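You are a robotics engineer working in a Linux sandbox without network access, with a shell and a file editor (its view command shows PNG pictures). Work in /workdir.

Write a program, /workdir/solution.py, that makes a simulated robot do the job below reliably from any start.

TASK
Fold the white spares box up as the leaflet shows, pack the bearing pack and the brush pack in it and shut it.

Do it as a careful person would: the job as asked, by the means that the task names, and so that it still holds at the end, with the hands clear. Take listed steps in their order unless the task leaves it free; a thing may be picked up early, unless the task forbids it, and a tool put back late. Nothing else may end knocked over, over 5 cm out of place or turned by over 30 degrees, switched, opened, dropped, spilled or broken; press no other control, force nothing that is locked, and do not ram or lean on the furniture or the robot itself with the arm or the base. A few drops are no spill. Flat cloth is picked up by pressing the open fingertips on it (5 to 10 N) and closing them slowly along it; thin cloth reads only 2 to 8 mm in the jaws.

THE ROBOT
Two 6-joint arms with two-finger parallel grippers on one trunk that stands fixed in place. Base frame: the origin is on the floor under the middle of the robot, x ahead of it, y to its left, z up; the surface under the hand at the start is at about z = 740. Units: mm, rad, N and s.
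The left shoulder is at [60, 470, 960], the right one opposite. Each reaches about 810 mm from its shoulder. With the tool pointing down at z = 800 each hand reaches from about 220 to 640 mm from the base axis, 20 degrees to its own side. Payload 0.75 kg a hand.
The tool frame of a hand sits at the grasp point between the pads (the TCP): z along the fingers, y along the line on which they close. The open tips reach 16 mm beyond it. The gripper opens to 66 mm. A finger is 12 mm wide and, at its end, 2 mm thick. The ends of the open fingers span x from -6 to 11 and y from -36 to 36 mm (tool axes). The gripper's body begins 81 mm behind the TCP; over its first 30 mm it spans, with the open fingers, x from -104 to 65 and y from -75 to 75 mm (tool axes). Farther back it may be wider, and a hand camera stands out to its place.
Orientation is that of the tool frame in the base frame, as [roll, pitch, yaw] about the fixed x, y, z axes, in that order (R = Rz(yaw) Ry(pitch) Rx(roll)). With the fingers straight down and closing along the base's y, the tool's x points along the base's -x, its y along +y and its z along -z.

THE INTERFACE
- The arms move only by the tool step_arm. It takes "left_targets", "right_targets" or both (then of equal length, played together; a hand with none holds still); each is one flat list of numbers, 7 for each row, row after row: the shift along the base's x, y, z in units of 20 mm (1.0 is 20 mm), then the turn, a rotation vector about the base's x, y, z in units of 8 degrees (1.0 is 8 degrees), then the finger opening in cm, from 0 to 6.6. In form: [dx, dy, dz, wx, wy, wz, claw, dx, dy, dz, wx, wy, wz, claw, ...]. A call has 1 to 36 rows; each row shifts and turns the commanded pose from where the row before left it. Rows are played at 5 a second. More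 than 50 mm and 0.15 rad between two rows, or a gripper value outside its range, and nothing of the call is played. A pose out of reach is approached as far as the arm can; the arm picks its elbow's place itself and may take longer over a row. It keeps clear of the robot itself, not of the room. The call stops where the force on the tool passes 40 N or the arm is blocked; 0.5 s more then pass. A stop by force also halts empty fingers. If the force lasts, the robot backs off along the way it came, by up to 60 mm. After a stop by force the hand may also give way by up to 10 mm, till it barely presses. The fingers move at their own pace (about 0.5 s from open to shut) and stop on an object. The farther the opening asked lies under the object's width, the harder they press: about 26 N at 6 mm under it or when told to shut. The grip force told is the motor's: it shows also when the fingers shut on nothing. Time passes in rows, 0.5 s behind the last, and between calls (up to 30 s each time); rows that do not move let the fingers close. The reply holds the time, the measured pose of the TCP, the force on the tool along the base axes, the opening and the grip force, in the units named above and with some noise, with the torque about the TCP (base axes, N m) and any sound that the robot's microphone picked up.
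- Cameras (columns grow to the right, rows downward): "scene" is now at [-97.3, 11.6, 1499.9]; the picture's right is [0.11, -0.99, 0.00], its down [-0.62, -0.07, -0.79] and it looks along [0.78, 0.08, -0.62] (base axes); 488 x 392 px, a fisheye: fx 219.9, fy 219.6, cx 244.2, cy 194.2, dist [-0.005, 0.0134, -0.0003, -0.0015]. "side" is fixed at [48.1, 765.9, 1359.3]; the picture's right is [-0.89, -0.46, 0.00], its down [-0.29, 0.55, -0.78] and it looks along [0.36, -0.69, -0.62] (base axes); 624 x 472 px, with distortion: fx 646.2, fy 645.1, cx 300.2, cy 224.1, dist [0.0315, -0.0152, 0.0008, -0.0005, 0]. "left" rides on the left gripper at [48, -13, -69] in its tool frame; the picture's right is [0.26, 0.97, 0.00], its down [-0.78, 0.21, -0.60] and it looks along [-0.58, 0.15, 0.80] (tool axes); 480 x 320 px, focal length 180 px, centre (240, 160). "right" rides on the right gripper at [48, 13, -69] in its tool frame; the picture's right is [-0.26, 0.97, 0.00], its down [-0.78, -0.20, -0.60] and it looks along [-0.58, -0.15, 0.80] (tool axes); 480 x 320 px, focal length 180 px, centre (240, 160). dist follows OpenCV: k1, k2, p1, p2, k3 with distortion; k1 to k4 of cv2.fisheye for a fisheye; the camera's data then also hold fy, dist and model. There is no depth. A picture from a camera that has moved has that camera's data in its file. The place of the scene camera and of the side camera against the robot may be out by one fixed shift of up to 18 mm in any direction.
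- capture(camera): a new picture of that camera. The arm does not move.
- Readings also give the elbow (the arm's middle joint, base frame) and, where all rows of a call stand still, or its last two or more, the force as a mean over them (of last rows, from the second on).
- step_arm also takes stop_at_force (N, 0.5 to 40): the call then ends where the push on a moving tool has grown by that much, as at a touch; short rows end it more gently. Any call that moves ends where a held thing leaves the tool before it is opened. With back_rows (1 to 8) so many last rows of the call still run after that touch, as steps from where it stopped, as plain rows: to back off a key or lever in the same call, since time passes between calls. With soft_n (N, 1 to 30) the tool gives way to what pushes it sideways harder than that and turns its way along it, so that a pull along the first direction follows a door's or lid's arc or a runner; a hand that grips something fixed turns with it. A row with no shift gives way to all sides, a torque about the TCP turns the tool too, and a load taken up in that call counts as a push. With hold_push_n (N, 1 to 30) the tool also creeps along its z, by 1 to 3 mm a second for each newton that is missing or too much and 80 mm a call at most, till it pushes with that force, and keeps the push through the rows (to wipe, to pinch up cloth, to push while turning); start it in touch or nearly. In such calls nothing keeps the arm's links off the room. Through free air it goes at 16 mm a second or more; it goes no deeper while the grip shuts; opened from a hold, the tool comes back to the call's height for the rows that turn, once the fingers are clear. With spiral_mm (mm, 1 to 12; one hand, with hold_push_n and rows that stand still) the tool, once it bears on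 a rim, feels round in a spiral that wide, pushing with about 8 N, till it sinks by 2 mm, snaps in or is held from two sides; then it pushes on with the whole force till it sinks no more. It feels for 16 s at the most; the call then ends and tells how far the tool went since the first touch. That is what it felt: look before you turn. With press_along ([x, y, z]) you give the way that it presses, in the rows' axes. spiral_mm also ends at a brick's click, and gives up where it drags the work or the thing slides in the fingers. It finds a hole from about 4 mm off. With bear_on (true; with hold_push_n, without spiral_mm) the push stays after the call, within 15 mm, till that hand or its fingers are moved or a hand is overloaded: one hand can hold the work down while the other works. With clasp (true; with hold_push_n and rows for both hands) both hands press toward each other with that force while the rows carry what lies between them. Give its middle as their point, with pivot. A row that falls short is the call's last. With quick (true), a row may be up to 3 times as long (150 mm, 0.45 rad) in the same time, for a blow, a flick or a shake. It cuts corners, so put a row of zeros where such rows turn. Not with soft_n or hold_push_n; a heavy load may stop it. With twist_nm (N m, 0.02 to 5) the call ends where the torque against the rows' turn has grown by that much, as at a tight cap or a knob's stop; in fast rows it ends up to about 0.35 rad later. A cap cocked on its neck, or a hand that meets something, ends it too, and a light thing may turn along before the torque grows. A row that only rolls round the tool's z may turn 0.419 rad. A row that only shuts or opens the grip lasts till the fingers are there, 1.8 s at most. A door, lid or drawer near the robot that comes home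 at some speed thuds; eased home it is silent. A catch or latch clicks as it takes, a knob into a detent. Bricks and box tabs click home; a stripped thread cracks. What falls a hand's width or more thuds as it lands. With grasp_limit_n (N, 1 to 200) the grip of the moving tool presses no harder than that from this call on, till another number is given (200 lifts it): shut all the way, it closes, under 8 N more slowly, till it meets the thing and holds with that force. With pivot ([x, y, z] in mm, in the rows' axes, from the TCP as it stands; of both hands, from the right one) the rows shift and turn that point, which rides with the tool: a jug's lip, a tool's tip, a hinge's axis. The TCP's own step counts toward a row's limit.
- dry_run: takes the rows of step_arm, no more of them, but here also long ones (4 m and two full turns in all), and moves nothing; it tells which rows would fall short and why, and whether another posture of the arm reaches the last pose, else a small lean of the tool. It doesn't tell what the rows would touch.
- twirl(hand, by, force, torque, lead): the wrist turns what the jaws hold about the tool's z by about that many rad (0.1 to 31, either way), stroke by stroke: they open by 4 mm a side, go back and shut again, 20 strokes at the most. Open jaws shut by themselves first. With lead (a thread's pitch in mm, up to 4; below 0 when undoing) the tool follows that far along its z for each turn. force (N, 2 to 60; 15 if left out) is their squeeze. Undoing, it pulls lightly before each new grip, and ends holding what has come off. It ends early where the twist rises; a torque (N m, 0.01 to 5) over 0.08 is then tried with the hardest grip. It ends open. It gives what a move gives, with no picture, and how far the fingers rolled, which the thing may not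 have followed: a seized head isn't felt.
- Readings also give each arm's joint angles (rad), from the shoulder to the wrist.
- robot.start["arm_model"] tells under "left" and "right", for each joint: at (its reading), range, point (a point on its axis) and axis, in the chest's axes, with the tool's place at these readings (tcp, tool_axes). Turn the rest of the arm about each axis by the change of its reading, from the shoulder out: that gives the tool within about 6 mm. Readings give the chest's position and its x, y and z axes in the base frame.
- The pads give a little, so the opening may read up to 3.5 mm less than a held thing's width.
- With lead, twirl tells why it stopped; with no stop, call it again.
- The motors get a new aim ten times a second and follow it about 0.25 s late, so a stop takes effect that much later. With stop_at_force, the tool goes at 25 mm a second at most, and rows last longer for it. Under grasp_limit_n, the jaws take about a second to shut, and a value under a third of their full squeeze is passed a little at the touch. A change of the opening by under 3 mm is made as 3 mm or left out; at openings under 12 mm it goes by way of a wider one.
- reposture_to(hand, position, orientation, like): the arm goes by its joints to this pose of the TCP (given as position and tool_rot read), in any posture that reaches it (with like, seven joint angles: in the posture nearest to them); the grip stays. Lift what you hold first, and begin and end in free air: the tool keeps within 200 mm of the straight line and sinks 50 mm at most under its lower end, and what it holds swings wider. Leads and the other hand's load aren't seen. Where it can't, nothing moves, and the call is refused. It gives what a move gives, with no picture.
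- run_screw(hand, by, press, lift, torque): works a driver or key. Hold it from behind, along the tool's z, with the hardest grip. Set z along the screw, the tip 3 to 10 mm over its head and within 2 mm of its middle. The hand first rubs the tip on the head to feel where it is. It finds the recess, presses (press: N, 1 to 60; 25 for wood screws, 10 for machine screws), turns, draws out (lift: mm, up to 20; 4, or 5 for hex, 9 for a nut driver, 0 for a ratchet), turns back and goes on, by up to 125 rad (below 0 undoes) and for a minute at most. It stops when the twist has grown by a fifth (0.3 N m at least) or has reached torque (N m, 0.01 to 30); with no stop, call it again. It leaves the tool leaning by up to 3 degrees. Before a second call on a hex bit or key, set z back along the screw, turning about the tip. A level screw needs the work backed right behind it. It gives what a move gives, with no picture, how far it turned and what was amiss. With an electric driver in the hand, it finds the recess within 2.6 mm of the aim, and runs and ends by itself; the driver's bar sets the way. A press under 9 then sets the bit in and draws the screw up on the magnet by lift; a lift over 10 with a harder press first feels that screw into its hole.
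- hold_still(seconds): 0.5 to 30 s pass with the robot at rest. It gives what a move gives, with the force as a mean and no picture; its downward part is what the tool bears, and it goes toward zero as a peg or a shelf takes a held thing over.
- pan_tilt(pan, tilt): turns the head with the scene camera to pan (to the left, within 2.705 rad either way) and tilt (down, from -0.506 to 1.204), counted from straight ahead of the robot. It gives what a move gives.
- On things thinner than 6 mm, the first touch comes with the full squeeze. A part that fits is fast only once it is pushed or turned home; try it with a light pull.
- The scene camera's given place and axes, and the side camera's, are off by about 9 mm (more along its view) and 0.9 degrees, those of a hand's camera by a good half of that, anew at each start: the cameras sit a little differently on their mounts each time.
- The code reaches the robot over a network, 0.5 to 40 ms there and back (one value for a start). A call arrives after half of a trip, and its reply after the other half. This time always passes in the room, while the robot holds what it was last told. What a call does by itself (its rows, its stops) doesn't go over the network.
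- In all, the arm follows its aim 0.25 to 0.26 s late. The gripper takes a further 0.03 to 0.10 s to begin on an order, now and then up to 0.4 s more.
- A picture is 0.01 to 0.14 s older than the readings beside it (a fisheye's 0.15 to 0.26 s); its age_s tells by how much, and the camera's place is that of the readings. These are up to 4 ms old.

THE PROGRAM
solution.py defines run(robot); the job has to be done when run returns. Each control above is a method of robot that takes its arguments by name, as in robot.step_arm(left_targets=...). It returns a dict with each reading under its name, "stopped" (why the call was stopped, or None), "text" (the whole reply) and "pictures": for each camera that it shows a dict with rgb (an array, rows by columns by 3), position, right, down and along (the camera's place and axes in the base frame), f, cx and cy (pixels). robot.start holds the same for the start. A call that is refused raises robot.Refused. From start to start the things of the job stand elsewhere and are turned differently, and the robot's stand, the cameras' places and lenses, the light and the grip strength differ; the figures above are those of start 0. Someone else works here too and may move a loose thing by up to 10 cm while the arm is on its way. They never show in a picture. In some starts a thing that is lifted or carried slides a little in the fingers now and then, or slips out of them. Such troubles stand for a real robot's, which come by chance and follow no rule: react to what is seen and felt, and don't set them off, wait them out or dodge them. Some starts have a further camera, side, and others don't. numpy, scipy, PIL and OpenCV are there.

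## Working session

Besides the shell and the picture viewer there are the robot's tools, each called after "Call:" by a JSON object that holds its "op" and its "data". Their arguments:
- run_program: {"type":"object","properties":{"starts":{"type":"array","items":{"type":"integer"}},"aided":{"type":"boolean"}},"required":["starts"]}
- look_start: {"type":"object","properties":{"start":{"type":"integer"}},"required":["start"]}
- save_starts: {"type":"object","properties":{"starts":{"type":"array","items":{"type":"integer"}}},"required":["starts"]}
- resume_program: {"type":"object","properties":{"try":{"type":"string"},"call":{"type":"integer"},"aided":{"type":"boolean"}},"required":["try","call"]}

Start 0 reads:
clock: 0.0
left_position: [384.4, 165.4, 983.2]
left_tool_rot: [3.131, -0.009, 3.14]
left_force: [0.0, -0.7, 0.0]
left_wrist_torque: [0.01, 0.02, -0.01]
left_width: 66.1
left_finger_force: 0.1
left_joint angles: [0.754, 0.321, 0.0, 1.395, 0.0, 1.442, 0.752]
left_elbow: [170.0, 367.0, 1226.1]
right_position: [276.0, -90.6, 1062.3]
right_tool_rot: [-3.131, -0.005, 3.141]
right_force: [0.1, -0.3, 0.6]
right_wrist_torque: [0.01, 0.01, 0.03]
right_width: 66.1
right_finger_force: 0.0
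right_joint angles: [1.054, 0.281, 0.0, 1.187, 0.0, 1.684, 1.052]
right_elbow: [128.9, -348.0, 1232.2]
chest position: [-0.1, 0.0, 959.9]
chest axes: [[1.0, 0.0, 0.0], [0.0, 1.0, 0.0], [0.0, 0.0, 1.0]]
head pan, tilt: [0.105, 0.667]
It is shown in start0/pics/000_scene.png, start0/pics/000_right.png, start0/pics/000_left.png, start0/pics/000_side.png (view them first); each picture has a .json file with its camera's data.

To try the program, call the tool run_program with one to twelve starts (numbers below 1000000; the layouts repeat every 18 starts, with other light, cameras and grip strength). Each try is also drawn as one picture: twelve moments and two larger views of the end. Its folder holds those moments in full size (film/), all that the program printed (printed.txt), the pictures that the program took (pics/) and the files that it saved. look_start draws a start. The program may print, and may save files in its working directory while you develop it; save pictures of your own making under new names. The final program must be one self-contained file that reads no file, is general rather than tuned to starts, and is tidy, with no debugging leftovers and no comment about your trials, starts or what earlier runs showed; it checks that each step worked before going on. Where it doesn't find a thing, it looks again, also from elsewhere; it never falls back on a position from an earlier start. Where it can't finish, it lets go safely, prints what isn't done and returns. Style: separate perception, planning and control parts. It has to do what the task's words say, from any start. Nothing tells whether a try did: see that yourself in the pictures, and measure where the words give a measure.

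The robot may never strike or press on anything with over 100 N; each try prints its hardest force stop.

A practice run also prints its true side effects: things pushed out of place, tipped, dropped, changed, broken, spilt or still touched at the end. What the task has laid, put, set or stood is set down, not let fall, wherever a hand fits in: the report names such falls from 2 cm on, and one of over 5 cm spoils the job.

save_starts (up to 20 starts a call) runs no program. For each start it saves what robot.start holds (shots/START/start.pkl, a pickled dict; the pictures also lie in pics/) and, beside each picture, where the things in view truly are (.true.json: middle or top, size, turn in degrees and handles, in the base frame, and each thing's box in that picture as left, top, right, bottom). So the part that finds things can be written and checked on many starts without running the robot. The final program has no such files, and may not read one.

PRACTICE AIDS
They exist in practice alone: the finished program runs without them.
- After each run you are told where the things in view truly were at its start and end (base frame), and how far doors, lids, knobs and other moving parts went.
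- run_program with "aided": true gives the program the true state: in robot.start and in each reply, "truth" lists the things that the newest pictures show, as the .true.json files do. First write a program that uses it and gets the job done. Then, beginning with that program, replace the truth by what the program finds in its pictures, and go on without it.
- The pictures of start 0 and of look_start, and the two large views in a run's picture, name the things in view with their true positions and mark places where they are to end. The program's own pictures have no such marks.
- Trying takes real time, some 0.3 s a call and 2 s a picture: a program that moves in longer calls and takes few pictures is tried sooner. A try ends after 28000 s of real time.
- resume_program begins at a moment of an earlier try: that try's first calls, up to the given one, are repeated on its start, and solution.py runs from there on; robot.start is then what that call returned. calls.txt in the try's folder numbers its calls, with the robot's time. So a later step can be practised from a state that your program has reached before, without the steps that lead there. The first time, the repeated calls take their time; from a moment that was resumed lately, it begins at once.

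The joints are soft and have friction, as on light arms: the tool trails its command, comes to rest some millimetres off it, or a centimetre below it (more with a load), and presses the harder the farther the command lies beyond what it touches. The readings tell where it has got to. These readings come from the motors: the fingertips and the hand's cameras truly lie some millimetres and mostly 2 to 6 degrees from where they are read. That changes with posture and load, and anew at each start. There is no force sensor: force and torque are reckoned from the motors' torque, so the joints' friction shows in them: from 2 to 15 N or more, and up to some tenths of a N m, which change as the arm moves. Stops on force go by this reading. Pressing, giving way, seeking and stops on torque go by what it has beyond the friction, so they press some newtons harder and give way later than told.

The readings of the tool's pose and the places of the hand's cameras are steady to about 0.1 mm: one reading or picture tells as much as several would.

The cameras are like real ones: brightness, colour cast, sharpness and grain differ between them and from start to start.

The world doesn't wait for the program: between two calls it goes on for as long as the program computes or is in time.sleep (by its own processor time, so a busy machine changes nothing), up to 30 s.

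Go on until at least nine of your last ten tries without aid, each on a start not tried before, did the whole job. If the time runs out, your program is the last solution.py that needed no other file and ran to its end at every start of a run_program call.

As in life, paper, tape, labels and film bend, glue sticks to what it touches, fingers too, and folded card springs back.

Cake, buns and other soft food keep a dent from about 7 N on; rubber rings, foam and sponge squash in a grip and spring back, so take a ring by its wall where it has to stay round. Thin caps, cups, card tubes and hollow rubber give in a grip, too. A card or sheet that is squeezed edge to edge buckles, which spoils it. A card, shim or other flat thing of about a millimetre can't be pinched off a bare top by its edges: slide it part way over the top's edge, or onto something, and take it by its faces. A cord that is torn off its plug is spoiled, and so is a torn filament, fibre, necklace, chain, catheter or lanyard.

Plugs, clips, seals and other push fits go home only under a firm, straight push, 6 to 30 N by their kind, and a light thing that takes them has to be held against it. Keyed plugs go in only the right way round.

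```bash
cd /workdir; ls -laR . | head -50; cat start0/pics/*.json; nproc; free -g; python3 -c "import cv2, scipy, numpy; print(cv2.__version__, scipy.__version__, numpy.__version__)"
```

```text
.:
total 16
drwxr-xr-x  4 agent agent 4096 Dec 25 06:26 .
drwxr-xr-x 22 root  root  4096 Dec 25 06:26 ..
drwxr-xr-x  2 agent agent 4096 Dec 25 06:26 pics
drwxr-xr-x  3 agent agent 4096 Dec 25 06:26 start0

./pics:
total 8
drwxr-xr-x 2 agent agent 4096 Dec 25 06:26 .
drwxr-xr-x 4 agent agent 4096 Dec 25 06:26 ..

./start0:
total 12
drwxr-xr-x 3 agent agent 4096 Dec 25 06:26 .
drwxr-xr-x 4 agent agent 4096 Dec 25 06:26 ..
drwxr-xr-x 2 agent agent 4096 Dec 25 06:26 pics

./start0/pics:
total 1124
drwxr-xr-x 2 agent agent   4096 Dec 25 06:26 .
drwxr-xr-x 3 agent agent   4096 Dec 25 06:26 ..
-rw-r--r-- 1 agent agent    195 Jan  1  1970 000_left.json
-rw-r--r-- 1 agent agent 262081 Jan  1  1970 000_left.png
-rw-r--r-- 1 agent agent    196 Jan  1  1970 000_right.json
-rw-r--r-- 1 agent agent 225477 Jan  1  1970 000_right.png
-rw-r--r-- 1 agent agent    272 Jan  1  1970 000_scene.json
-rw-r--r-- 1 agent agent 224438 Jan  1  1970 000_scene.png
-rw-r--r-- 1 agent agent    274 Jan  1  1970 000_side.json
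-rw-r--r-- 1 agent agent 406410 Jan  1  1970 000_side.png
{"position": [337.0, 152.8, 1054.1], "right": [-0.2546, 0.9669, 0.0111], "down": [0.7811, 0.1989, 0.592], "along": [0.5702, 0.1594, -0.8059], "f": 179.7, "cx": 240.0, "cy": 160.0, "age_s": 0.026}{"position": [229.4, -76.2, 1131.2], "right": [0.2555, 0.9667, -0.0126], "down": [0.7783, -0.1979, 0.596], "along": [0.5737, -0.162, -0.8029], "f": 179.7, "cx": 240.0, "cy": 160.0, "age_s": 0.018}{"position": [-97.3, 11.6, 1499.9], "right": [0.1053, -0.9944, 0.0], "down": [-0.6153, -0.0652, -0.7856], "along": [0.7812, 0.0827, -0.6187], "f": 219.9, "cx": 244.2, "cy": 194.2, "fy": 219.6, "dist": [-0.005, 0.0134, -0.0003, -0.0015], "model": "fisheye", "age_s": 0.157}{"position": [48.1, 765.9, 1359.3], "right": [-0.8853, -0.4649, 0.0], "down": [-0.2886, 0.5495, -0.784], "along": [0.3645, -0.6942, -0.6207], "f": 646.2, "cx": 300.2, "cy": 224.1, "fy": 645.1, "dist": [0.0315, -0.0152, 0.0008, -0.0005, 0], "model": "radial", "age_s": 0.072}2
               total        used        free      shared  buff/cache   available
Mem:               3           0           3           0           0           3
Swap:              0           0           0
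4.12.0 1.16.1 2.3.5
```

View /workdir/start0/pics/000_scene.png

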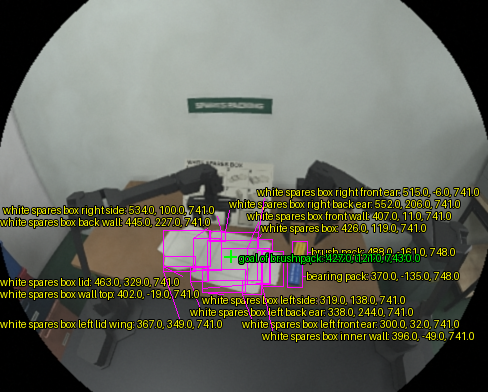

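View /workdir/start0/pics/000_right.png

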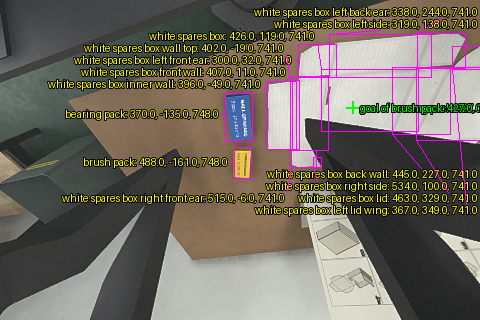

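View /workdir/start0/pics/000_left.png

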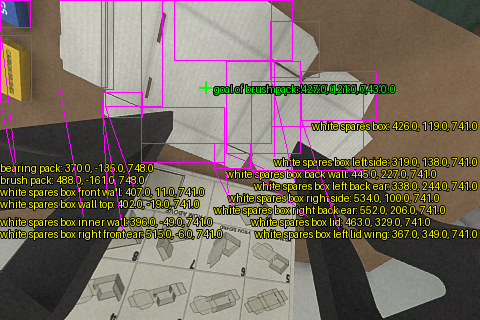

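View /workdir/start0/pics/000_side.png

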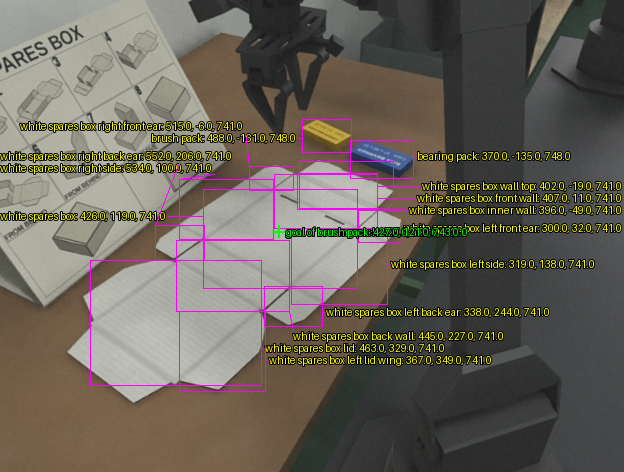

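Call:
{"op": "save_starts", "data": {"starts": [0,1,2,3,4,5,6,7,8,9,10,11,12,13,14,15,16,17]}}

```text
shots/0: start.pkl, pics/000_scene.true.json, pics/000_right.true.json, pics/000_left.true.json, pics/000_side.true.json
shots/1: start.pkl, pics/000_scene.true.json, pics/000_right.true.json, pics/000_left.true.json, pics/000_side.true.json
shots/2: start.pkl, pics/000_scene.true.json, pics/000_right.true.json, pics/000_left.true.json, pics/000_side.true.json
shots/3: start.pkl, pics/000_scene.true.json, pics/000_right.true.json, pics/000_left.true.json, pics/000_side.true.json
shots/4: start.pkl, pics/000_scene.true.json, pics/000_right.true.json, pics/000_left.true.json, pics/000_side.true.json
shots/5: start.pkl, pics/000_scene.true.json, pics/000_right.true.json, pics/000_left.true.json, pics/000_side.true.json
shots/6: start.pkl, pics/000_scene.true.json, pics/000_right.true.json, pics/000_left.true.json, pics/000_side.true.json
shots/7: start.pkl, pics/000_scene.true.json, pics/000_right.true.json, pics/000_left.true.json, pics/000_side.true.json
shots/8: start.pkl, pics/000_scene.true.json, pics/000_right.true.json, pics/000_left.true.json, pics/000_side.true.json
shots/9: start.pkl, pics/000_scene.true.json, pics/000_right.true.json, pics/000_left.true.json, pics/000_side.true.json
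shots/10: start.pkl, pics/000_scene.true.json, pics/000_right.true.json, pics/000_left.true.json, pics/000_side.true.json
shots/11: start.pkl, pics/000_scene.true.json, pics/000_right.true.json, pics/000_left.true.json, pics/000_side.true.json
shots/12: start.pkl, pics/000_scene.true.json, pics/000_right.true.json, pics/000_left.true.json, pics/000_side.true.json
shots/13: start.pkl, pics/000_scene.true.json, pics/000_right.true.json, pics/000_left.true.json, pics/000_side.true.json
shots/14: start.pkl, pics/000_scene.true.json, pics/000_right.true.json, pics/000_left.true.json, pics/000_side.true.json
shots/15: start.pkl, pics/000_scene.true.json, pics/000_right.true.json, pics/000_left.true.json, pics/000_side.true.json
shots/16: start.pkl, pics/000_scene.true.json, pics/000_right.true.json, pics/000_left.true.json, pics/000_side.true.json
shots/17: start.pkl, pics/000_scene.true.json, pics/000_right.true.json, pics/000_left.true.json, pics/000_side.true.json
```

```bash
cd /workdir; ls shots/0 shots/0/pics; cat shots/0/pics/000_side.true.json; echo; python3 -c "
import pickle
s=pickle.load(open('shots/0/start.pkl','rb'))
for k,v in s.items():
    if k=='pictures':
        for c,p in v.items(): print(c,{a:(b.shape if a=='rgb' else b) for a,b in p.items()})
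    else: print(k,v)
"
```

```text
shots/0:
pics
start.pkl

shots/0/pics:
000_left.json
000_left.png
000_left.true.json
000_right.json
000_right.png
000_right.true.json
000_scene.json
000_scene.png
000_scene.true.json
000_side.json
000_side.png
000_side.true.json
{"time_s": 0.0, "things": [{"name": "white spares box", "centre": [426.0, 119.0, 741.0], "size": [163.0, 163.0, 3.0], "yaw": -10.0, "tilt": 0, "foot_top_z": [740.0, 743.0], "box": [203, 189, 357, 288]}, {"name": "bearing pack", "centre": [370.0, -135.0, 748.0], "size": [100.0, 48.0, 17.0], "yaw": -9.0, "tilt": 0, "foot_top_z": [740.0, 757.0], "box": [350, 140, 413, 178]}, {"name": "white spares box inside", "top": [427.0, 121.0, 743.0], "size": [136.0, 126.0], "yaw": -10.0}, {"name": "brush pack", "centre": [488.0, -161.0, 748.0], "size": [84.0, 42.0, 17.0], "yaw": -16.0, "tilt": 0, "foot_top_z": [740.0, 757.0], "box": [302, 119, 351, 152]}, {"name": "white spares box left side", "centre": [319.0, 138.0, 741.0], "moves": "turns", "axis": [0.17, 0.98, 0.0], "pivot": [346.0, 133.0, 741.0], "now": -0.0, "shut_open": [90.0, 0.0], "box": [291, 228, 387, 304]}, {"name": "white spares box back wall", "centre": [445.0, 227.0, 741.0], "moves": "turns", "axis": [0.98, -0.17, 0.0], "pivot": [441.0, 199.0, 741.0], "now": -0.0, "shut_open": [90.0, 0.0], "box": [176, 240, 289, 311]}, {"name": "white spares box left back ear", "centre": [338.0, 244.0, 741.0], "handles": [[352.0, 264.0, 741.0]], "moves": "turns", "axis": [0.98, -0.17, 0.0], "pivot": [332.0, 215.0, 741.0], "now": 0.0, "shut_open": [90.0, 0.0], "box": [264, 286, 322, 326]}, {"name": "white spares box front wall", "centre": [407.0, 11.0, 741.0], "moves": "turns", "axis": [-0.98, 0.17, 0.0], "pivot": [412.0, 39.0, 741.0], "now": -0.0, "shut_open": [90.0, 0.0], "box":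 [274, 174, 377, 228]}, {"name": "white spares box left front ear", "centre": [300.0, 32.0, 741.0], "handles": [[307.0, 8.0, 741.0]], "moves": "turns", "axis": [-0.98, 0.17, 0.0], "pivot": [305.0, 61.0, 741.0], "now": -0.0, "shut_open": [90.0, 0.0], "box": [358, 210, 401, 242]}, {"name": "white spares box right side", "centre": [534.0, 100.0, 741.0], "moves": "turns", "axis": [-0.17, -0.98, 0.0], "pivot": [507.0, 105.0, 741.0], "now": -0.0, "shut_open": [90.0, 0.0], "box": [179, 179, 273, 239]}, {"name": "white spares box right back ear", "centre": [552.0, 206.0, 741.0], "handles": [[552.0, 229.0, 741.0]], "moves": "turns", "axis": [0.98, -0.17, 0.0], "pivot": [548.0, 177.0, 741.0], "now": 0.0, "shut_open": [90.0, 0.0], "box": [155, 225, 204, 260]}, {"name": "white spares box lid", "centre": [463.0, 329.0, 741.0], "moves": "turns", "axis": [0.98, -0.17, 0.0], "pivot": [450.0, 254.0, 741.0], "now": 0.0, "shut_open": [90.0, 0.0], "box": [90, 260, 261, 385]}, {"name": "white spares box left lid wing", "centre": [367.0, 349.0, 741.0], "handles": [[352.0, 366.0, 741.0]], "moves": "turns", "axis": [0.17, 0.98, 0.0], "pivot": [388.0, 343.0, 741.0], "now": 0.0, "shut_open": [90.0, 0.0], "box": [179, 311, 265, 391]}, {"name": "white spares box wall top", "centre": [402.0, -19.0, 741.0], "moves": "turns", "axis": [-0.98, 0.17, 0.0], "pivot": [402.0, -15.0, 741.0], "now": -0.0, "shut_open": [90.0, 0.0], "box": [297, 173, 377, 209]}, {"name": "white spares box inner wall", "centre": [396.0, -49.0, 741.0], "handles": [[393.0, -68.0, 741.0]], "moves": "turns", "axis": [-0.98, 0.17, 0.0], "pivot": [401.0, -22.0, 741.0], "now": -0.0, "shut_open": [90.0, 0.0], "box": [299, 161, 393, 208]}, {"name": "white spares box right front ear", "centre": [515.0, -6.0, 741.0], "handles": [[507.0, -27.0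, 741.0]], "moves": "turns", "axis": [-0.98, 0.17, 0.0], "pivot": [521.0, 23.0, 741.0], "now": -0.0, "shut_open": [90.0, 0.0], "box": [249, 166, 293, 190]}]}
stopped None
text clock: 0.0
left_position: [384.4, 165.4, 983.2]
left_tool_rot: [3.131, -0.009, 3.14]
left_force: [0.0, -0.7, 0.0]
left_wrist_torque: [0.01, 0.02, -0.01]
left_width: 66.1
left_finger_force: 0.1
left_joint angles: [0.754, 0.321, 0.0, 1.395, 0.0, 1.442, 0.752]
left_elbow: [170.0, 367.0, 1226.1]
right_position: [276.0, -90.6, 1062.3]
right_tool_rot: [-3.131, -0.005, 3.141]
right_force: [0.1, -0.3, 0.6]
right_wrist_torque: [0.01, 0.01, 0.03]
right_width: 66.1
right_finger_force: 0.0
right_joint angles: [1.054, 0.281, 0.0, 1.187, 0.0, 1.684, 1.052]
right_elbow: [128.9, -348.0, 1232.2]
chest position: [-0.1, 0.0, 959.9]
chest axes: [[1.0, 0.0, 0.0], [0.0, 1.0, 0.0], [0.0, 0.0, 1.0]]
head pan, tilt: [0.105, 0.667]
clock 0.0
left_position [384.4, 165.4, 983.2]
left_tool_rot [3.131, -0.009, 3.14]
left_force [0.0, -0.7, 0.0]
left_wrist_torque [0.01, 0.02, -0.01]
left_width 66.1
left_finger_force 0.1
left_joint angles [0.754, 0.321, 0.0, 1.395, 0.0, 1.442, 0.752]
left_elbow [170.0, 367.0, 1226.1]
right_position [276.0, -90.6, 1062.3]
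right_tool_rot [-3.131, -0.005, 3.141]
right_force [0.1, -0.3, 0.6]
right_wrist_torque [0.01, 0.01, 0.03]
right_width 66.1
right_finger_force 0.0
right_joint angles [1.054, 0.281, 0.0, 1.187, 0.0, 1.684, 1.052]
right_elbow [128.9, -348.0, 1232.2]
chest position [-0.1, 0.0, 959.9]
chest axes [[1.0, 0.0, 0.0], [0.0, 1.0, 0.0], [0.0, 0.0, 1.0]]
head pan, tilt [0.105, 0.667]
scene {'position': array([ -97.3,   11.6, 1499.9]), 'right': array([ 0.1053, -0.9944,  0.    ]), 'down': array([-0.6153, -0.0652, -0.7856]), 'along': array([ 0.7812,  0.0827, -0.6187]), 'f': 219.9, 'cx': 244.2, 'cy': 194.2, 'fy': 219.6, 'dist': array([-0.005 ,  0.0134, -0.0003, -0.0015]), 'model': 'fisheye', 'age_s': 0.157, 'rgb': (392, 488, 3)}
right {'position': array([ 229.4,  -76.2, 1131.2]), 'right': array([ 0.2555,  0.9667, -0.0126]), 'down': array([ 0.7783, -0.1979,  0.596 ]), 'along': array([ 0.5737, -0.162 , -0.8029]), 'f': 179.7, 'cx': 240.0, 'cy': 160.0, 'age_s': 0.018, 'rgb': (320, 480, 3)}
left {'position': array([ 337. ,  152.8, 1054.1]), 'right': array([-0.2546,  0.9669,  0.0111]), 'down': array([0.7811, 0.1989, 0.592 ]), 'along': array([ 0.5702,  0.1594, -0.8059]), 'f': 179.7, 'cx': 240.0, 'cy': 160.0, 'age_s': 0.026, 'rgb': (320, 480, 3)}
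side {'position': array([  48.1,  765.9, 1359.3]), 'right': array([-0.8853, -0.4649,  0.    ]), 'down': array([-0.2886,  0.5495, -0.784 ]), 'along': array([ 0.3645, -0.6942, -0.6207]), 'f': 646.2, 'cx': 300.2, 'cy': 224.1, 'fy': 645.1, 'dist': array([ 0.0315, -0.0152,  0.0008, -0.0005,  0.    ]), 'model': 'radial', 'age_s': 0.072, 'rgb': (472, 624, 3)}
arm_model {'left': {'at': [0.75451, 0.32044, 0.0, 1.39399, -0.00052, 1.44182, 0.75241], 'range': [[-3.05433, 3.05433], [-1.81514, 1.22173], [0.0, 0.0], [0.03491, 3.10669], [-3.05433, 3.05433], [-1.8326, 2.19911], [-3.05433, 3.05433]], 'point': [[60.0, 470.0, -48.0], [60.0, 470.0, 0.0], [60.0, 470.0, 0.0], [170.0, 366.6, 266.0], [314.3, 231.0, 237.3], [386.4, 163.2, 223.0], [385.3, 164.3, 118.3]], 'axis': [[0.0, 0.0, -1.0], [0.6849, 0.7287, 0.0], [0.0, 0.0, 0.0], [0.6849, 0.7287, 0.0], [-0.7211, 0.6778, 0.1432], [0.6849, 0.7286, 0.0005], [0.0104, -0.0104, 0.9999]], 'slides': [False, False, False, False, False, False, False], 'tcp': [384.4, 165.3, 23.3], 'tool_axes': [[-1.0, 0.0012, 0.0096], [0.0013, 0.9999, 0.0104], [-0.0096, 0.0104, -0.9999]]}, 'right': {'at': [1.05383, 0.2817, 0.0, 1.18752, -0.00017, 1.68477, 1.05261], 'range': [[-3.05433, 3.05433], [-1.81514, 1.22173], [0.0, 0.0], [0.03491, 3.10669], [-3.05433, 3.05433], [-1.8326, 2.19911], [-3.05433, 3.05433]], 'point': [[60.0, -470.0, -48.1], [60.0, -470.0, 0.0], [60.0, -470.0, 0.0], [129.5, -347.8, 271.6], [227.8, -174.8, 291.9], [277.0, -88.3, 302.1], [276.3, -89.4, 197.3]], 'axis': [[0.0, 0.0, 1.0], [-0.8694, 0.4942, 0.0], [0.0, 0.0, 0.0], [-0.8694, 0.4942, 0.0], [0.4916, 0.8649, 0.1014], [-0.8694, 0.4942, -0.0002], [-0.0059, -0.0108, -0.9999]], 'slides': [False, False, False, False, False, False, False], 'tcp': [275.9, -90.5, 102.3], 'tool_axes': [[-1.0, -0.0005, 0.0052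], [-0.0005, 0.9999, -0.0108], [-0.0051, -0.0108, -0.9999]]}}
```

```bash
cd /workdir; mkdir -p tmp; python3 -c "
import pickle, json, numpy as np, cv2
ims=[]
for i in range(18):
    s=pickle.load(open(f'shots/{i}/start.pkl','rb'))
    th={}
    for c in s['pictures']:
        for t in json.load(open(f'shots/{i}/pics/000_{c}.true.json'))['things']: th[t['name']]=t
    b=th['white spares box']
    print(i,list(s['pictures']),b['centre'],b['size'],b['yaw'],'lid',th['white spares box lid']['centre'],'| B',th['bearing pack']['centre'],th['bearing pack']['size'],th['bearing pack']['yaw'],'| R',th['brush pack']['centre'],th['brush pack']['size'],th['brush pack']['yaw'], len(th), s['left_position'],s['right_position'],s['head pan, tilt'])
    ims.append(s['pictures']['scene']['rgb'][120:392,60:430])
    if i==0: print(list(th))
m=np.vstack([np.hstack(ims[r*4:r*4+4]) for r in range(4)])
cv2.imwrite('tmp/m.png',m[...,::-1])
s=pickle.load(open(f'shots/0/start.pkl','rb'))
cv2.imwrite('tmp/side.png',cv2.resize(s['pictures']['side']['rgb'][...,::-1],None,fx=2,fy=2,interpolation=cv2.INTER_CUBIC))
cv2.imwrite('tmp/left.png',cv2.resize(s['pictures']['left']['rgb'][::-1,::-1,::-1],None,fx=3,fy=3,interpolation=cv2.INTER_CUBIC))
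"
```

```text
0 ['scene', 'right', 'left', 'side'] [426.0, 119.0, 741.0] [163.0, 163.0, 3.0] -10.0 lid [463.0, 329.0, 741.0] | B [370.0, -135.0, 748.0] [100.0, 48.0, 17.0] -9.0 | R [488.0, -161.0, 748.0] [84.0, 42.0, 17.0] -16.0 16 [384.4, 165.4, 983.2] [276.0, -90.6, 1062.3] [0.105, 0.667]
['white spares box', 'bearing pack', 'white spares box inside', 'brush pack', 'white spares box left side', 'white spares box back wall', 'white spares box left back ear', 'white spares box front wall', 'white spares box left front ear', 'white spares box right side', 'white spares box right back ear', 'white spares box lid', 'white spares box left lid wing', 'white spares box wall top', 'white spares box inner wall', 'white spares box right front ear']
1 ['scene', 'right', 'left', 'side'] [449.0, 91.0, 741.0] [163.0, 163.0, 3.0] 5.0 lid [432.0, 304.0, 741.0] | B [483.0, -184.0, 748.0] [100.0, 48.0, 17.0] 4.0 | R [596.0, -152.0, 748.0] [84.0, 42.0, 17.0] -7.0 16 [323.0, 145.3, 1048.8] [313.2, -164.8, 1055.7] [-0.421, 0.595]
2 ['scene', 'right', 'left', 'side'] [396.0, 147.0, 741.0] [163.0, 163.0, 3.0] 33.0 lid [279.0, 326.0, 741.0] | B [292.0, -163.0, 748.0] [100.0, 48.0, 17.0] -12.0 | R [473.0, -205.0, 748.0] [84.0, 42.0, 17.0] 43.0 16 [333.2, 119.7, 1002.1] [391.7, -145.1, 968.5] [0.463, 1.031]
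3 ['scene', 'right', 'left', 'side'] [428.0, 100.0, 741.0] [163.0, 163.0, 3.0] -8.0 lid [457.0, 312.0, 741.0] | B [387.0, -228.0, 748.0] [100.0, 48.0, 17.0] 28.0 | R [562.0, -166.0, 748.0] [84.0, 42.0, 17.0] -1.0 16 [266.4, 115.1, 1075.7] [361.4, -209.2, 1002.8] [-0.377, 0.876]
4 ['scene', 'right', 'left', 'side'] [362.0, 61.0, 741.0] [163.0, 163.0, 3.0] 32.0 lid [248.0, 241.0, 741.0] | B [280.0, -173.0, 748.0] [100.0, 48.0, 17.0] 13.0 | R [492.0, -196.0, 748.0] [84.0, 42.0, 17.0] 31.0 16 [342.4, 88.4, 997.2] [400.0, -208.8, 999.4] [-0.452, 1.201]
5 ['scene', 'right', 'left', 'side'] [464.0, 157.0, 741.0] [163.0, 163.0, 3.0] 9.0 lid [429.0, 367.0, 741.0] | B [294.0, -107.0, 748.0] [100.0, 48.0, 17.0] -16.0 | R [549.0, -115.0, 748.0] [84.0, 42.0, 17.0] -26.0 16 [320.8, 150.1, 1016.1] [339.1, -102.0, 1014.5] [0.07, 1.201]
6 ['scene', 'right', 'left', 'side'] [321.0, 182.0, 741.0] [163.0, 163.0, 3.0] 12.0 lid [276.0, 390.0, 741.0] | B [273.0, -161.0, 748.0] [100.0, 48.0, 17.0] 5.0 | R [328.0, -88.0, 748.0] [84.0, 42.0, 17.0] 12.0 16 [373.1, 189.5, 1003.4] [276.1, -88.7, 1073.5] [0.412, 1.185]
7 ['scene', 'right', 'left', 'side'] [476.0, 82.0, 741.0] [163.0, 163.0, 3.0] 12.0 lid [430.0, 290.0, 741.0] | B [326.0, -228.0, 748.0] [100.0, 48.0, 17.0] 3.0 | R [459.0, -205.0, 748.0] [84.0, 42.0, 17.0] 6.0 16 [271.5, 102.9, 1072.9] [353.4, -224.0, 1012.0] [-0.585, 1.201]
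8 ['scene', 'right', 'left', 'side'] [402.0, 132.0, 741.0] [163.0, 163.0, 3.0] -1.0 lid [407.0, 345.0, 741.0] | B [306.0, -244.0, 748.0] [100.0, 48.0, 17.0] -44.0 | R [502.0, -156.0, 748.0] [84.0, 42.0, 17.0] 35.0 16 [281.8, 69.0, 1067.5] [304.6, -738.3, 1007.2] [-0.588, 1.175]
9 ['scene', 'right', 'left', 'side'] [375.0, 45.0, 741.0] [163.0, 163.0, 3.0] -5.0 lid [396.0, 258.0, 741.0] | B [303.0, -211.0, 748.0] [100.0, 48.0, 17.0] 33.0 | R [505.0, -218.0, 748.0] [84.0, 42.0, 17.0] 4.0 16 [346.2, 75.2, 1018.2] [335.9, -288.3, 1055.9] [-0.042, 0.574]
10 ['scene', 'right', 'left', 'side'] [417.0, 134.0, 741.0] [163.0, 163.0, 3.0] -23.0 lid [500.0, 330.0, 741.0] | B [373.0, -210.0, 748.0] [100.0, 48.0, 17.0] -40.0 | R [493.0, -236.0, 748.0] [84.0, 42.0, 17.0] 5.0 16 [314.3, 163.2, 1051.8] [383.5, -166.0, 967.0] [-0.485, 1.068]
11 ['scene', 'right', 'left', 'side'] [442.0, 63.0, 741.0] [163.0, 163.0, 3.0] -8.0 lid [473.0, 274.0, 741.0] | B [268.0, -186.0, 748.0] [100.0, 48.0, 17.0] 13.0 | R [393.0, -234.0, 748.0] [84.0, 42.0, 17.0] -9.0 16 [285.7, 49.3, 1042.0] [339.3, -245.1, 1067.7] [-0.286, 0.641]
12 ['scene', 'right', 'left', 'side'] [424.0, 135.0, 741.0] [163.0, 163.0, 3.0] 27.0 lid [329.0, 326.0, 741.0] | B [322.0, -236.0, 748.0] [100.0, 48.0, 17.0] -19.0 | R [319.0, -84.0, 748.0] [84.0, 42.0, 17.0] -12.0 16 [272.3, 101.4, 1060.8] [326.5, -135.8, 1035.1] [0.201, 1.037]
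13 ['scene', 'right', 'left', 'side'] [391.0, 78.0, 741.0] [163.0, 163.0, 3.0] -28.0 lid [492.0, 266.0, 741.0] | B [336.0, -176.0, 748.0] [100.0, 48.0, 17.0] 31.0 | R [547.0, -171.0, 748.0] [84.0, 42.0, 17.0] 20.0 16 [319.5, 153.3, 1023.9] [373.3, -189.2, 1028.6] [0.248, 0.707]
14 ['scene', 'right', 'left', 'side'] [452.0, 123.0, 741.0] [163.0, 163.0, 3.0] -4.0 lid [466.0, 335.0, 741.0] | B [291.0, -177.0, 748.0] [100.0, 48.0, 17.0] -34.0 | R [464.0, -177.0, 748.0] [84.0, 42.0, 17.0] -28.0 15 [277.1, 86.4, 1051.8] [321.3, -148.2, 1022.9] [0.248, 1.201]
15 ['scene', 'right', 'left', 'side'] [443.0, 40.0, 741.0] [163.0, 163.0, 3.0] -16.0 lid [502.0, 245.0, 741.0] | B [360.0, -247.0, 748.0] [100.0, 48.0, 17.0] -7.0 | R [476.0, -201.0, 748.0] [84.0, 42.0, 17.0] 30.0 16 [345.1, 78.7, 1023.3] [391.4, -234.4, 1019.3] [0.307, 0.757]
16 ['scene', 'right', 'left', 'side'] [426.0, 77.0, 741.0] [163.0, 163.0, 3.0] 8.0 lid [395.0, 288.0, 741.0] | B [291.0, -228.0, 748.0] [100.0, 48.0, 17.0] -30.0 | R [411.0, -244.0, 748.0] [84.0, 42.0, 17.0] -20.0 16 [345.3, 77.9, 1035.2] [347.7, -233.6, 1073.0] [0.155, 1.121]
17 ['scene', 'right', 'left', 'side'] [420.0, 94.0, 741.0] [163.0, 163.0, 3.0] -4.0 lid [433.0, 307.0, 741.0] | B [381.0, -154.0, 748.0] [100.0, 48.0, 17.0] -23.0 | R [567.0, -208.0, 748.0] [84.0, 42.0, 17.0] -25.0 16 [391.5, 146.0, 977.6] [318.6, -155.0, 1068.9] [-0.009, 0.656]
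```

View /workdir/tmp/m.png

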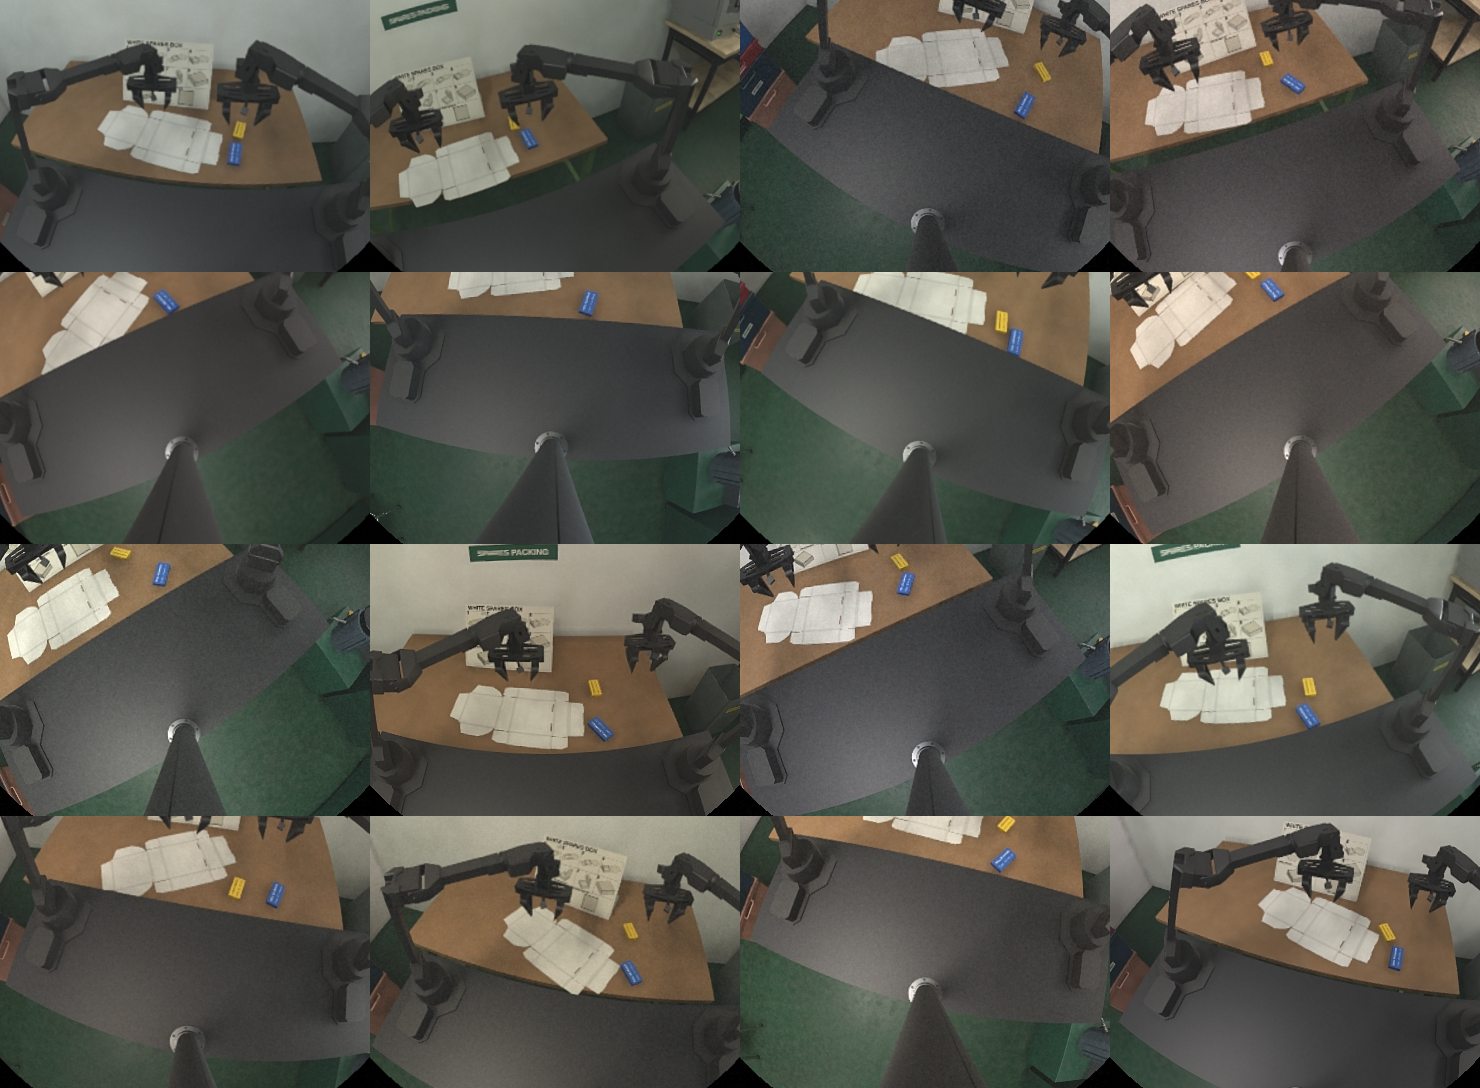

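View /workdir/tmp/side.png

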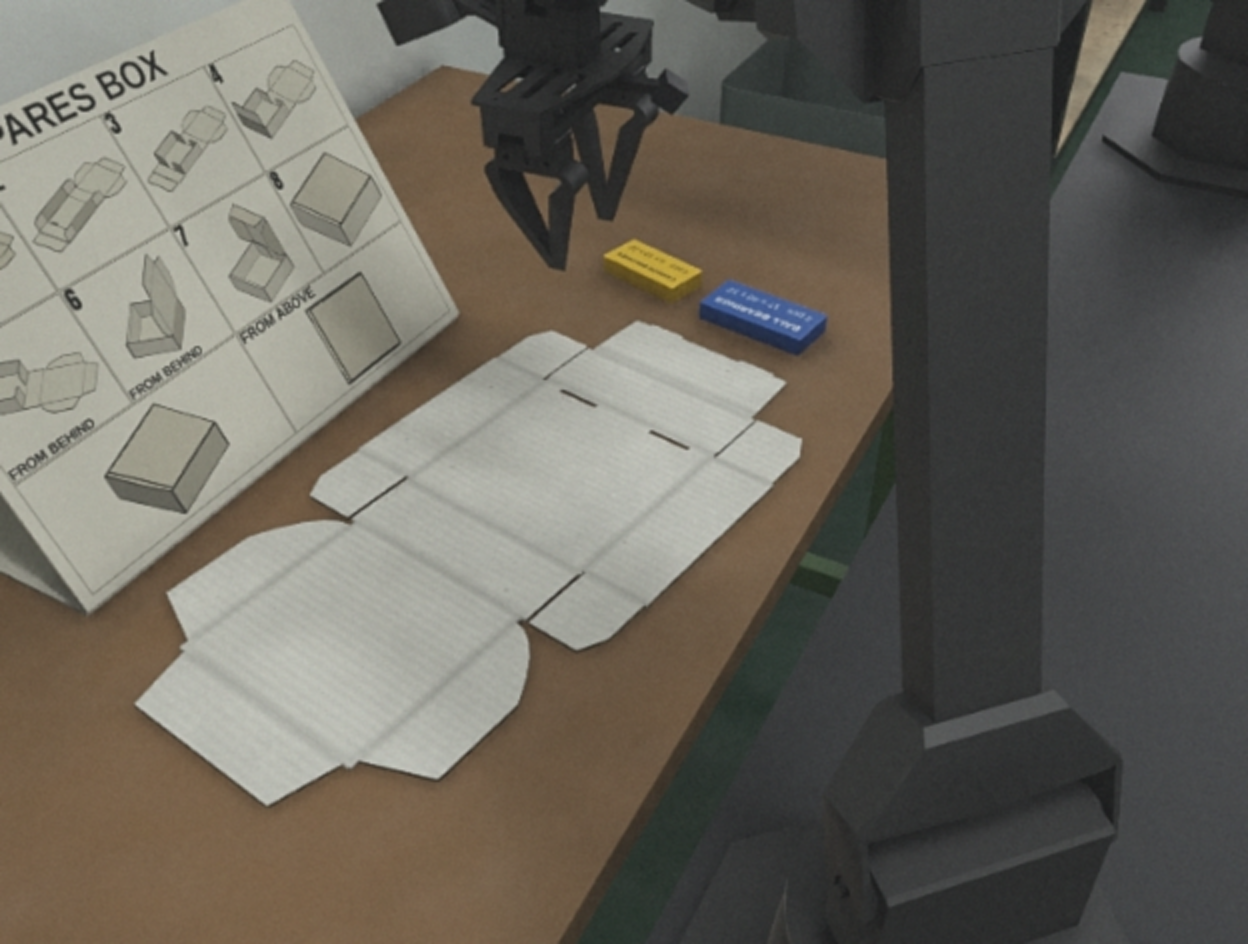

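View /workdir/tmp/left.png

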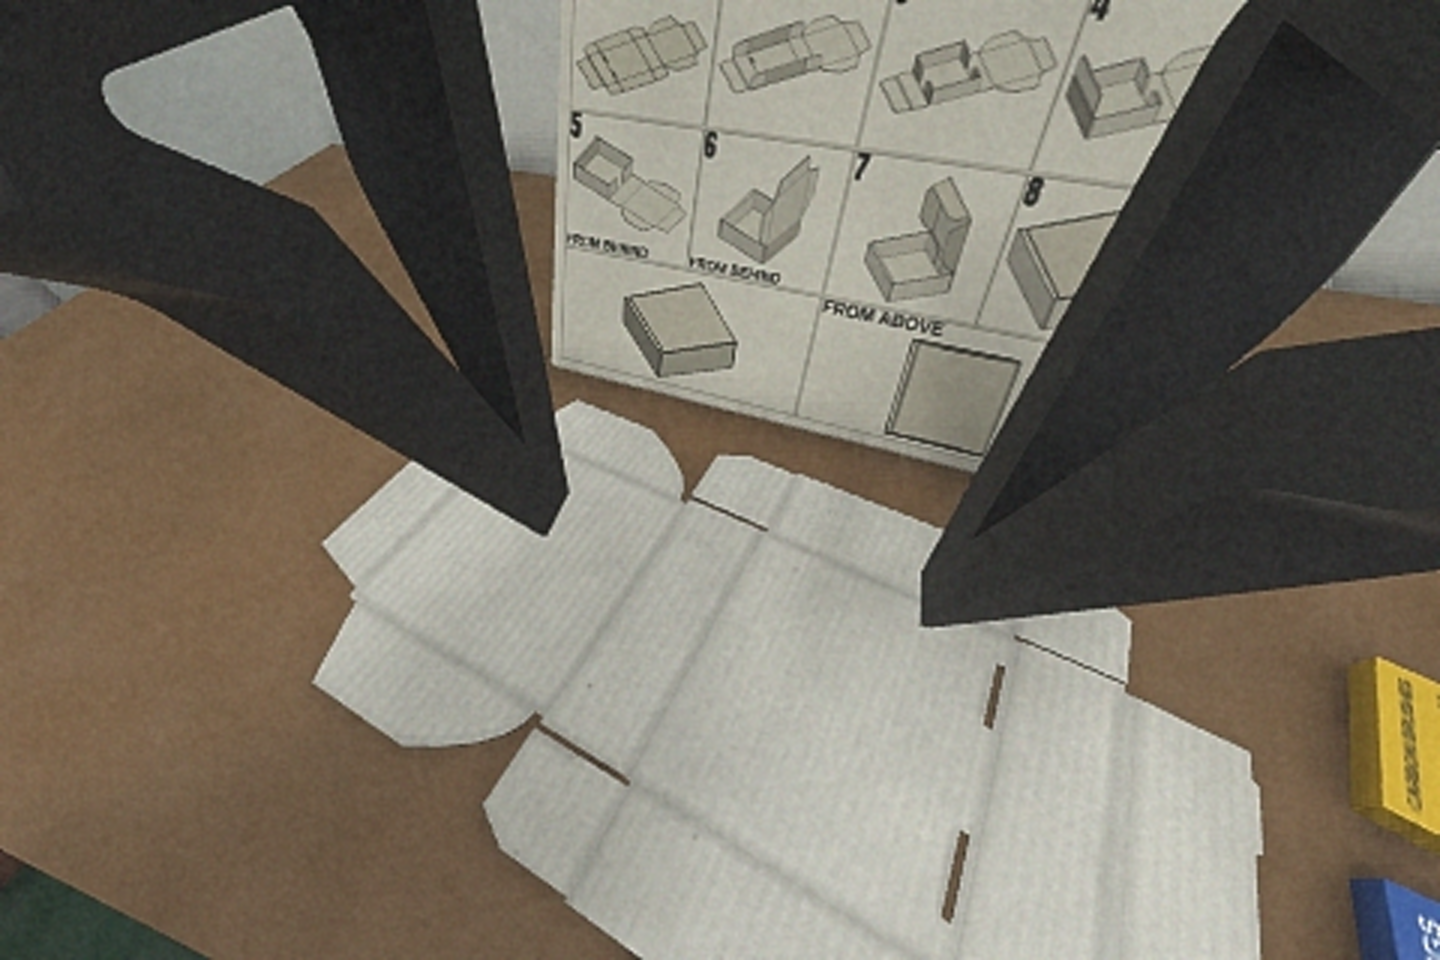

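```bash
cd /workdir; python3 --version; pip list 2>/dev/null; which gcc g++ cc; python3 -c "
import json
th={}
for i in [8]:
  for c in ['scene','left','right','side']:
    for t in json.load(open(f'shots/{i}/pics/000_{c}.true.json'))['things']: th[t['name']]=t
for t in th.values(): print(t)
"
```

```text
Python 3.13.15
{'name': 'white spares box', 'centre': [402.0, 132.0, 741.0], 'size': [163.0, 163.0, 3.0], 'yaw': -1.0, 'tilt': 0, 'foot_top_z': [740.0, 743.0], 'box': [225, 127, 307, 184]}
{'name': 'bearing pack', 'centre': [306.0, -244.0, 748.0], 'size': [100.0, 48.0, 17.0], 'yaw': -44.0, 'tilt': 0, 'foot_top_z': [740.0, 757.0], 'box': [285, 275, 300, 282]}
{'name': 'white spares box inside', 'top': [402.0, 133.0, 743.0], 'size': [136.0, 126.0], 'yaw': -1.0}
{'name': 'brush pack', 'centre': [502.0, -156.0, 748.0], 'size': [84.0, 42.0, 17.0], 'yaw': 35.0, 'tilt': 0, 'foot_top_z': [740.0, 757.0], 'box': [336, 198, 367, 231]}
{'name': 'white spares box left front ear', 'centre': [290.0, 27.0, 741.0], 'handles': [[301.0, 4.0, 741.0]], 'moves': 'turns', 'axis': [-1.0, 0.02, 0.0], 'pivot': [290.0, 56.0, 741.0], 'now': -0.0, 'shut_open': [90.0, 0.0], 'box': [227, 183, 255, 202]}
{'name': 'white spares box left side', 'centre': [293.0, 134.0, 741.0], 'moves': 'turns', 'axis': [0.02, 1.0, 0.0], 'pivot': [321.0, 134.0, 741.0], 'now': -0.0, 'shut_open': [90.0, 0.0], 'box': [205, 145, 247, 190]}
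{'name': 'white spares box front wall', 'centre': [399.0, 23.0, 741.0], 'moves': 'turns', 'axis': [-1.0, 0.02, 0.0], 'pivot': [400.0, 50.0, 741.0], 'now': -0.0, 'shut_open': [90.0, 0.0], 'box': [247, 166, 316, 199]}
{'name': 'white spares box wall top', 'centre': [399.0, -8.0, 741.0], 'moves': 'turns', 'axis': [-1.0, 0.02, 0.0], 'pivot': [399.0, -5.0, 741.0], 'now': -0.0, 'shut_open': [90.0, 0.0], 'box': [257, 180, 315, 200]}
{'name': 'white spares box inner wall', 'centre': [398.0, -39.0, 741.0], 'handles': [[397.0, -58.0, 741.0]], 'moves': 'turns', 'axis': [-1.0, 0.02, 0.0], 'pivot': [399.0, -12.0, 741.0], 'now': -0.0, 'shut_open': [90.0, 0.0], 'box': [257, 181, 324, 212]}
{'name': 'white spares box left back ear', 'centre': [296.0, 242.0, 741.0], 'handles': [[307.0, 264.0, 741.0]], 'moves': 'turns', 'axis': [1.0, -0.02, 0.0], 'pivot': [294.0, 213.0, 741.0], 'now': 0.0, 'shut_open': [90.0, 0.0], 'box': [201, 131, 224, 150]}
{'name': 'white spares box back wall', 'centre': [405.0, 241.0, 741.0], 'moves': 'turns', 'axis': [1.0, -0.02, 0.0], 'pivot': [404.0, 213.0, 741.0], 'now': -0.0, 'shut_open': [90.0, 0.0], 'box': [217, 115, 281, 144]}
{'name': 'white spares box right front ear', 'centre': [508.0, 22.0, 741.0], 'handles': [[504.0, -1.0, 741.0]], 'moves': 'turns', 'axis': [-1.0, 0.02, 0.0], 'pivot': [510.0, 51.0, 741.0], 'now': -0.0, 'shut_open': [90.0, 0.0], 'box': [307, 159, 331, 180]}
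{'name': 'white spares box right side', 'centre': [511.0, 129.0, 741.0], 'moves': 'turns', 'axis': [-0.02, -1.0, 0.0], 'pivot': [484.0, 130.0, 741.0], 'now': -0.0, 'shut_open': [90.0, 0.0], 'box': [282, 123, 325, 165]}
{'name': 'white spares box left lid wing', 'centre': [309.0, 351.0, 741.0], 'handles': [[292.0, 364.0, 741.0]], 'moves': 'turns', 'axis': [0.02, 1.0, 0.0], 'pivot': [330.0, 347.0, 741.0], 'now': 0.0, 'shut_open': [90.0, 0.0], 'box': [188, 100, 218, 130]}
{'name': 'white spares box right back ear', 'centre': [514.0, 237.0, 741.0], 'handles': [[510.0, 259.0, 741.0]], 'moves': 'turns', 'axis': [1.0, -0.02, 0.0], 'pivot': [514.0, 207.0, 741.0], 'now': 0.0, 'shut_open': [90.0, 0.0], 'box': [274, 111, 299, 128]}
{'name': 'white spares box lid', 'centre': [407.0, 345.0, 741.0], 'moves': 'turns', 'axis': [1.0, -0.02, 0.0], 'pivot': [405.0, 268.0, 741.0], 'now': 0.0, 'shut_open': [90.0, 0.0], 'box': [200, 85, 272, 130]}which: no gcc in (/usr/local/sbin:/usr/local/bin:/usr/sbin:/usr/bin:/sbin:/bin)
which: no g++ in (/usr/local/sbin:/usr/local/bin:/usr/sbin:/usr/bin:/sbin:/bin)
which: no cc in (/usr/local/sbin:/usr/local/bin:/usr/sbin:/usr/bin:/sbin:/bin)
```

Call:
{"op": "look_start", "data": {"start": 4}}

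```text
clock: 0.0
left_position: [342.4, 88.4, 997.2]
left_tool_rot: [3.129, -0.009, 3.142]
left_force: [-0.1, 0.4, -0.3]
left_wrist_torque: [-0.02, 0.01, -0.02]
left_width: 66.0
left_finger_force: 0.0
left_joint angles: [0.934, 0.424, 0.0, 1.187, 0.002, 1.546, 0.932]
left_elbow: [166.1, 327.1, 1209.0]
right_position: [400.0, -208.8, 999.4]
right_tool_rot: [-3.135, -0.007, -3.14]
right_force: [-0.2, 0.0, -0.3]
right_wrist_torque: [0.04, -0.01, -0.02]
right_width: 66.0
right_finger_force: 0.2
right_joint angles: [0.654, 0.253, 0.0, 1.438, 0.0, 1.461, 0.653]
right_elbow: [165.2, -389.1, 1235.0]
chest position: [0.0, 0.1, 960.0]
chest axes: [[1.0, 0.0, 0.0], [0.0, 1.0, 0.0], [0.0, 0.0, 1.0]]
head pan, tilt: [-0.452, 1.201]
pictures: runs/002_start4/pics/000_scene.png, runs/002_start4/pics/000_right.png, runs/002_start4/pics/000_left.png, runs/002_start4/pics/000_side.png
```

View /workdir/runs/002_start4/pics/000_side.png

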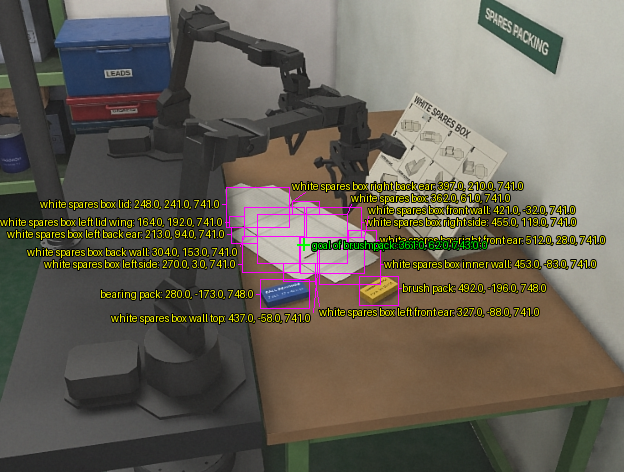

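```bash
cd /workdir; cat > solution.py <<'EOF'
import numpy as np, pickle, time
from scipy.spatial.transform import Rotation as Rot
def rot(r): return Rot.from_euler('xyz', r).as_matrix()
DOWN=np.diag([-1.,1,-1])
class A:
    def __init__(s,robot):
        s.r=robot; s.last=robot.start
        s.p={h:np.array(robot.start[h+'_position'],float) for h in('left','right')}
        s.R={h:rot(robot.start[h+'_tool_rot']) for h in('left','right')}
        s.g={'left':6.6,'right':6.6}
    def go(s,h,p,R,g=None,step=30,**k):
        p=np.array(p,float); g=s.g[h] if g is None else g
        d=p-s.p[h]; w=Rot.from_matrix(R@s.R[h].T).as_rotvec()
        n=int(max(1,np.ceil(np.linalg.norm(d)/step),np.ceil(np.linalg.norm(w)/0.12)))
        row=list(d/n/20)+list(w/n/np.radians(8))+[g]
        s.last=s.r.step_arm(**{h+'_targets':row*n},**k)
        s.p[h]=p; s.R[h]=R; s.g[h]=g
        print('cmd',p,Rot.from_matrix(R).as_euler('xyz').round(3)); print(s.last['text'])
        print(list(s.last['pictures']))
def run(robot):
    a=A(robot)
    print([m for m in dir(robot) if not m.startswith('_')])
    for t in robot.start['truth'] if 'truth' in robot.start else []: print(t)
    robot.pan_tilt(pan=0.2,tilt=0.9)
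    Ry=lambda d:Rot.from_euler('y',d,degrees=True).as_matrix()
    Rz=lambda d:Rot.from_euler('z',d,degrees=True).as_matrix()
    a.go('right',[300,-300,1000],DOWN)
    a.go('left',[520,100,930],Rz(-25)@Ry(-25)@DOWN)
    robot.capture(camera='left')
    a.go('left',[570,150,900],Rz(-25)@Ry(-25)@DOWN)
    robot.capture(camera='left')
    a.go('left',[560,40,900],Rz(-25)@Ry(-25)@DOWN)
    robot.capture(camera='left')
    a.go('left',[400,150,800],DOWN,g=0)
    r=robot.capture(camera='side')
    r=robot.capture(camera='left')
    print(r['text'])
    print(r.get('truth'))
EOF
```

```text
(no output)
```

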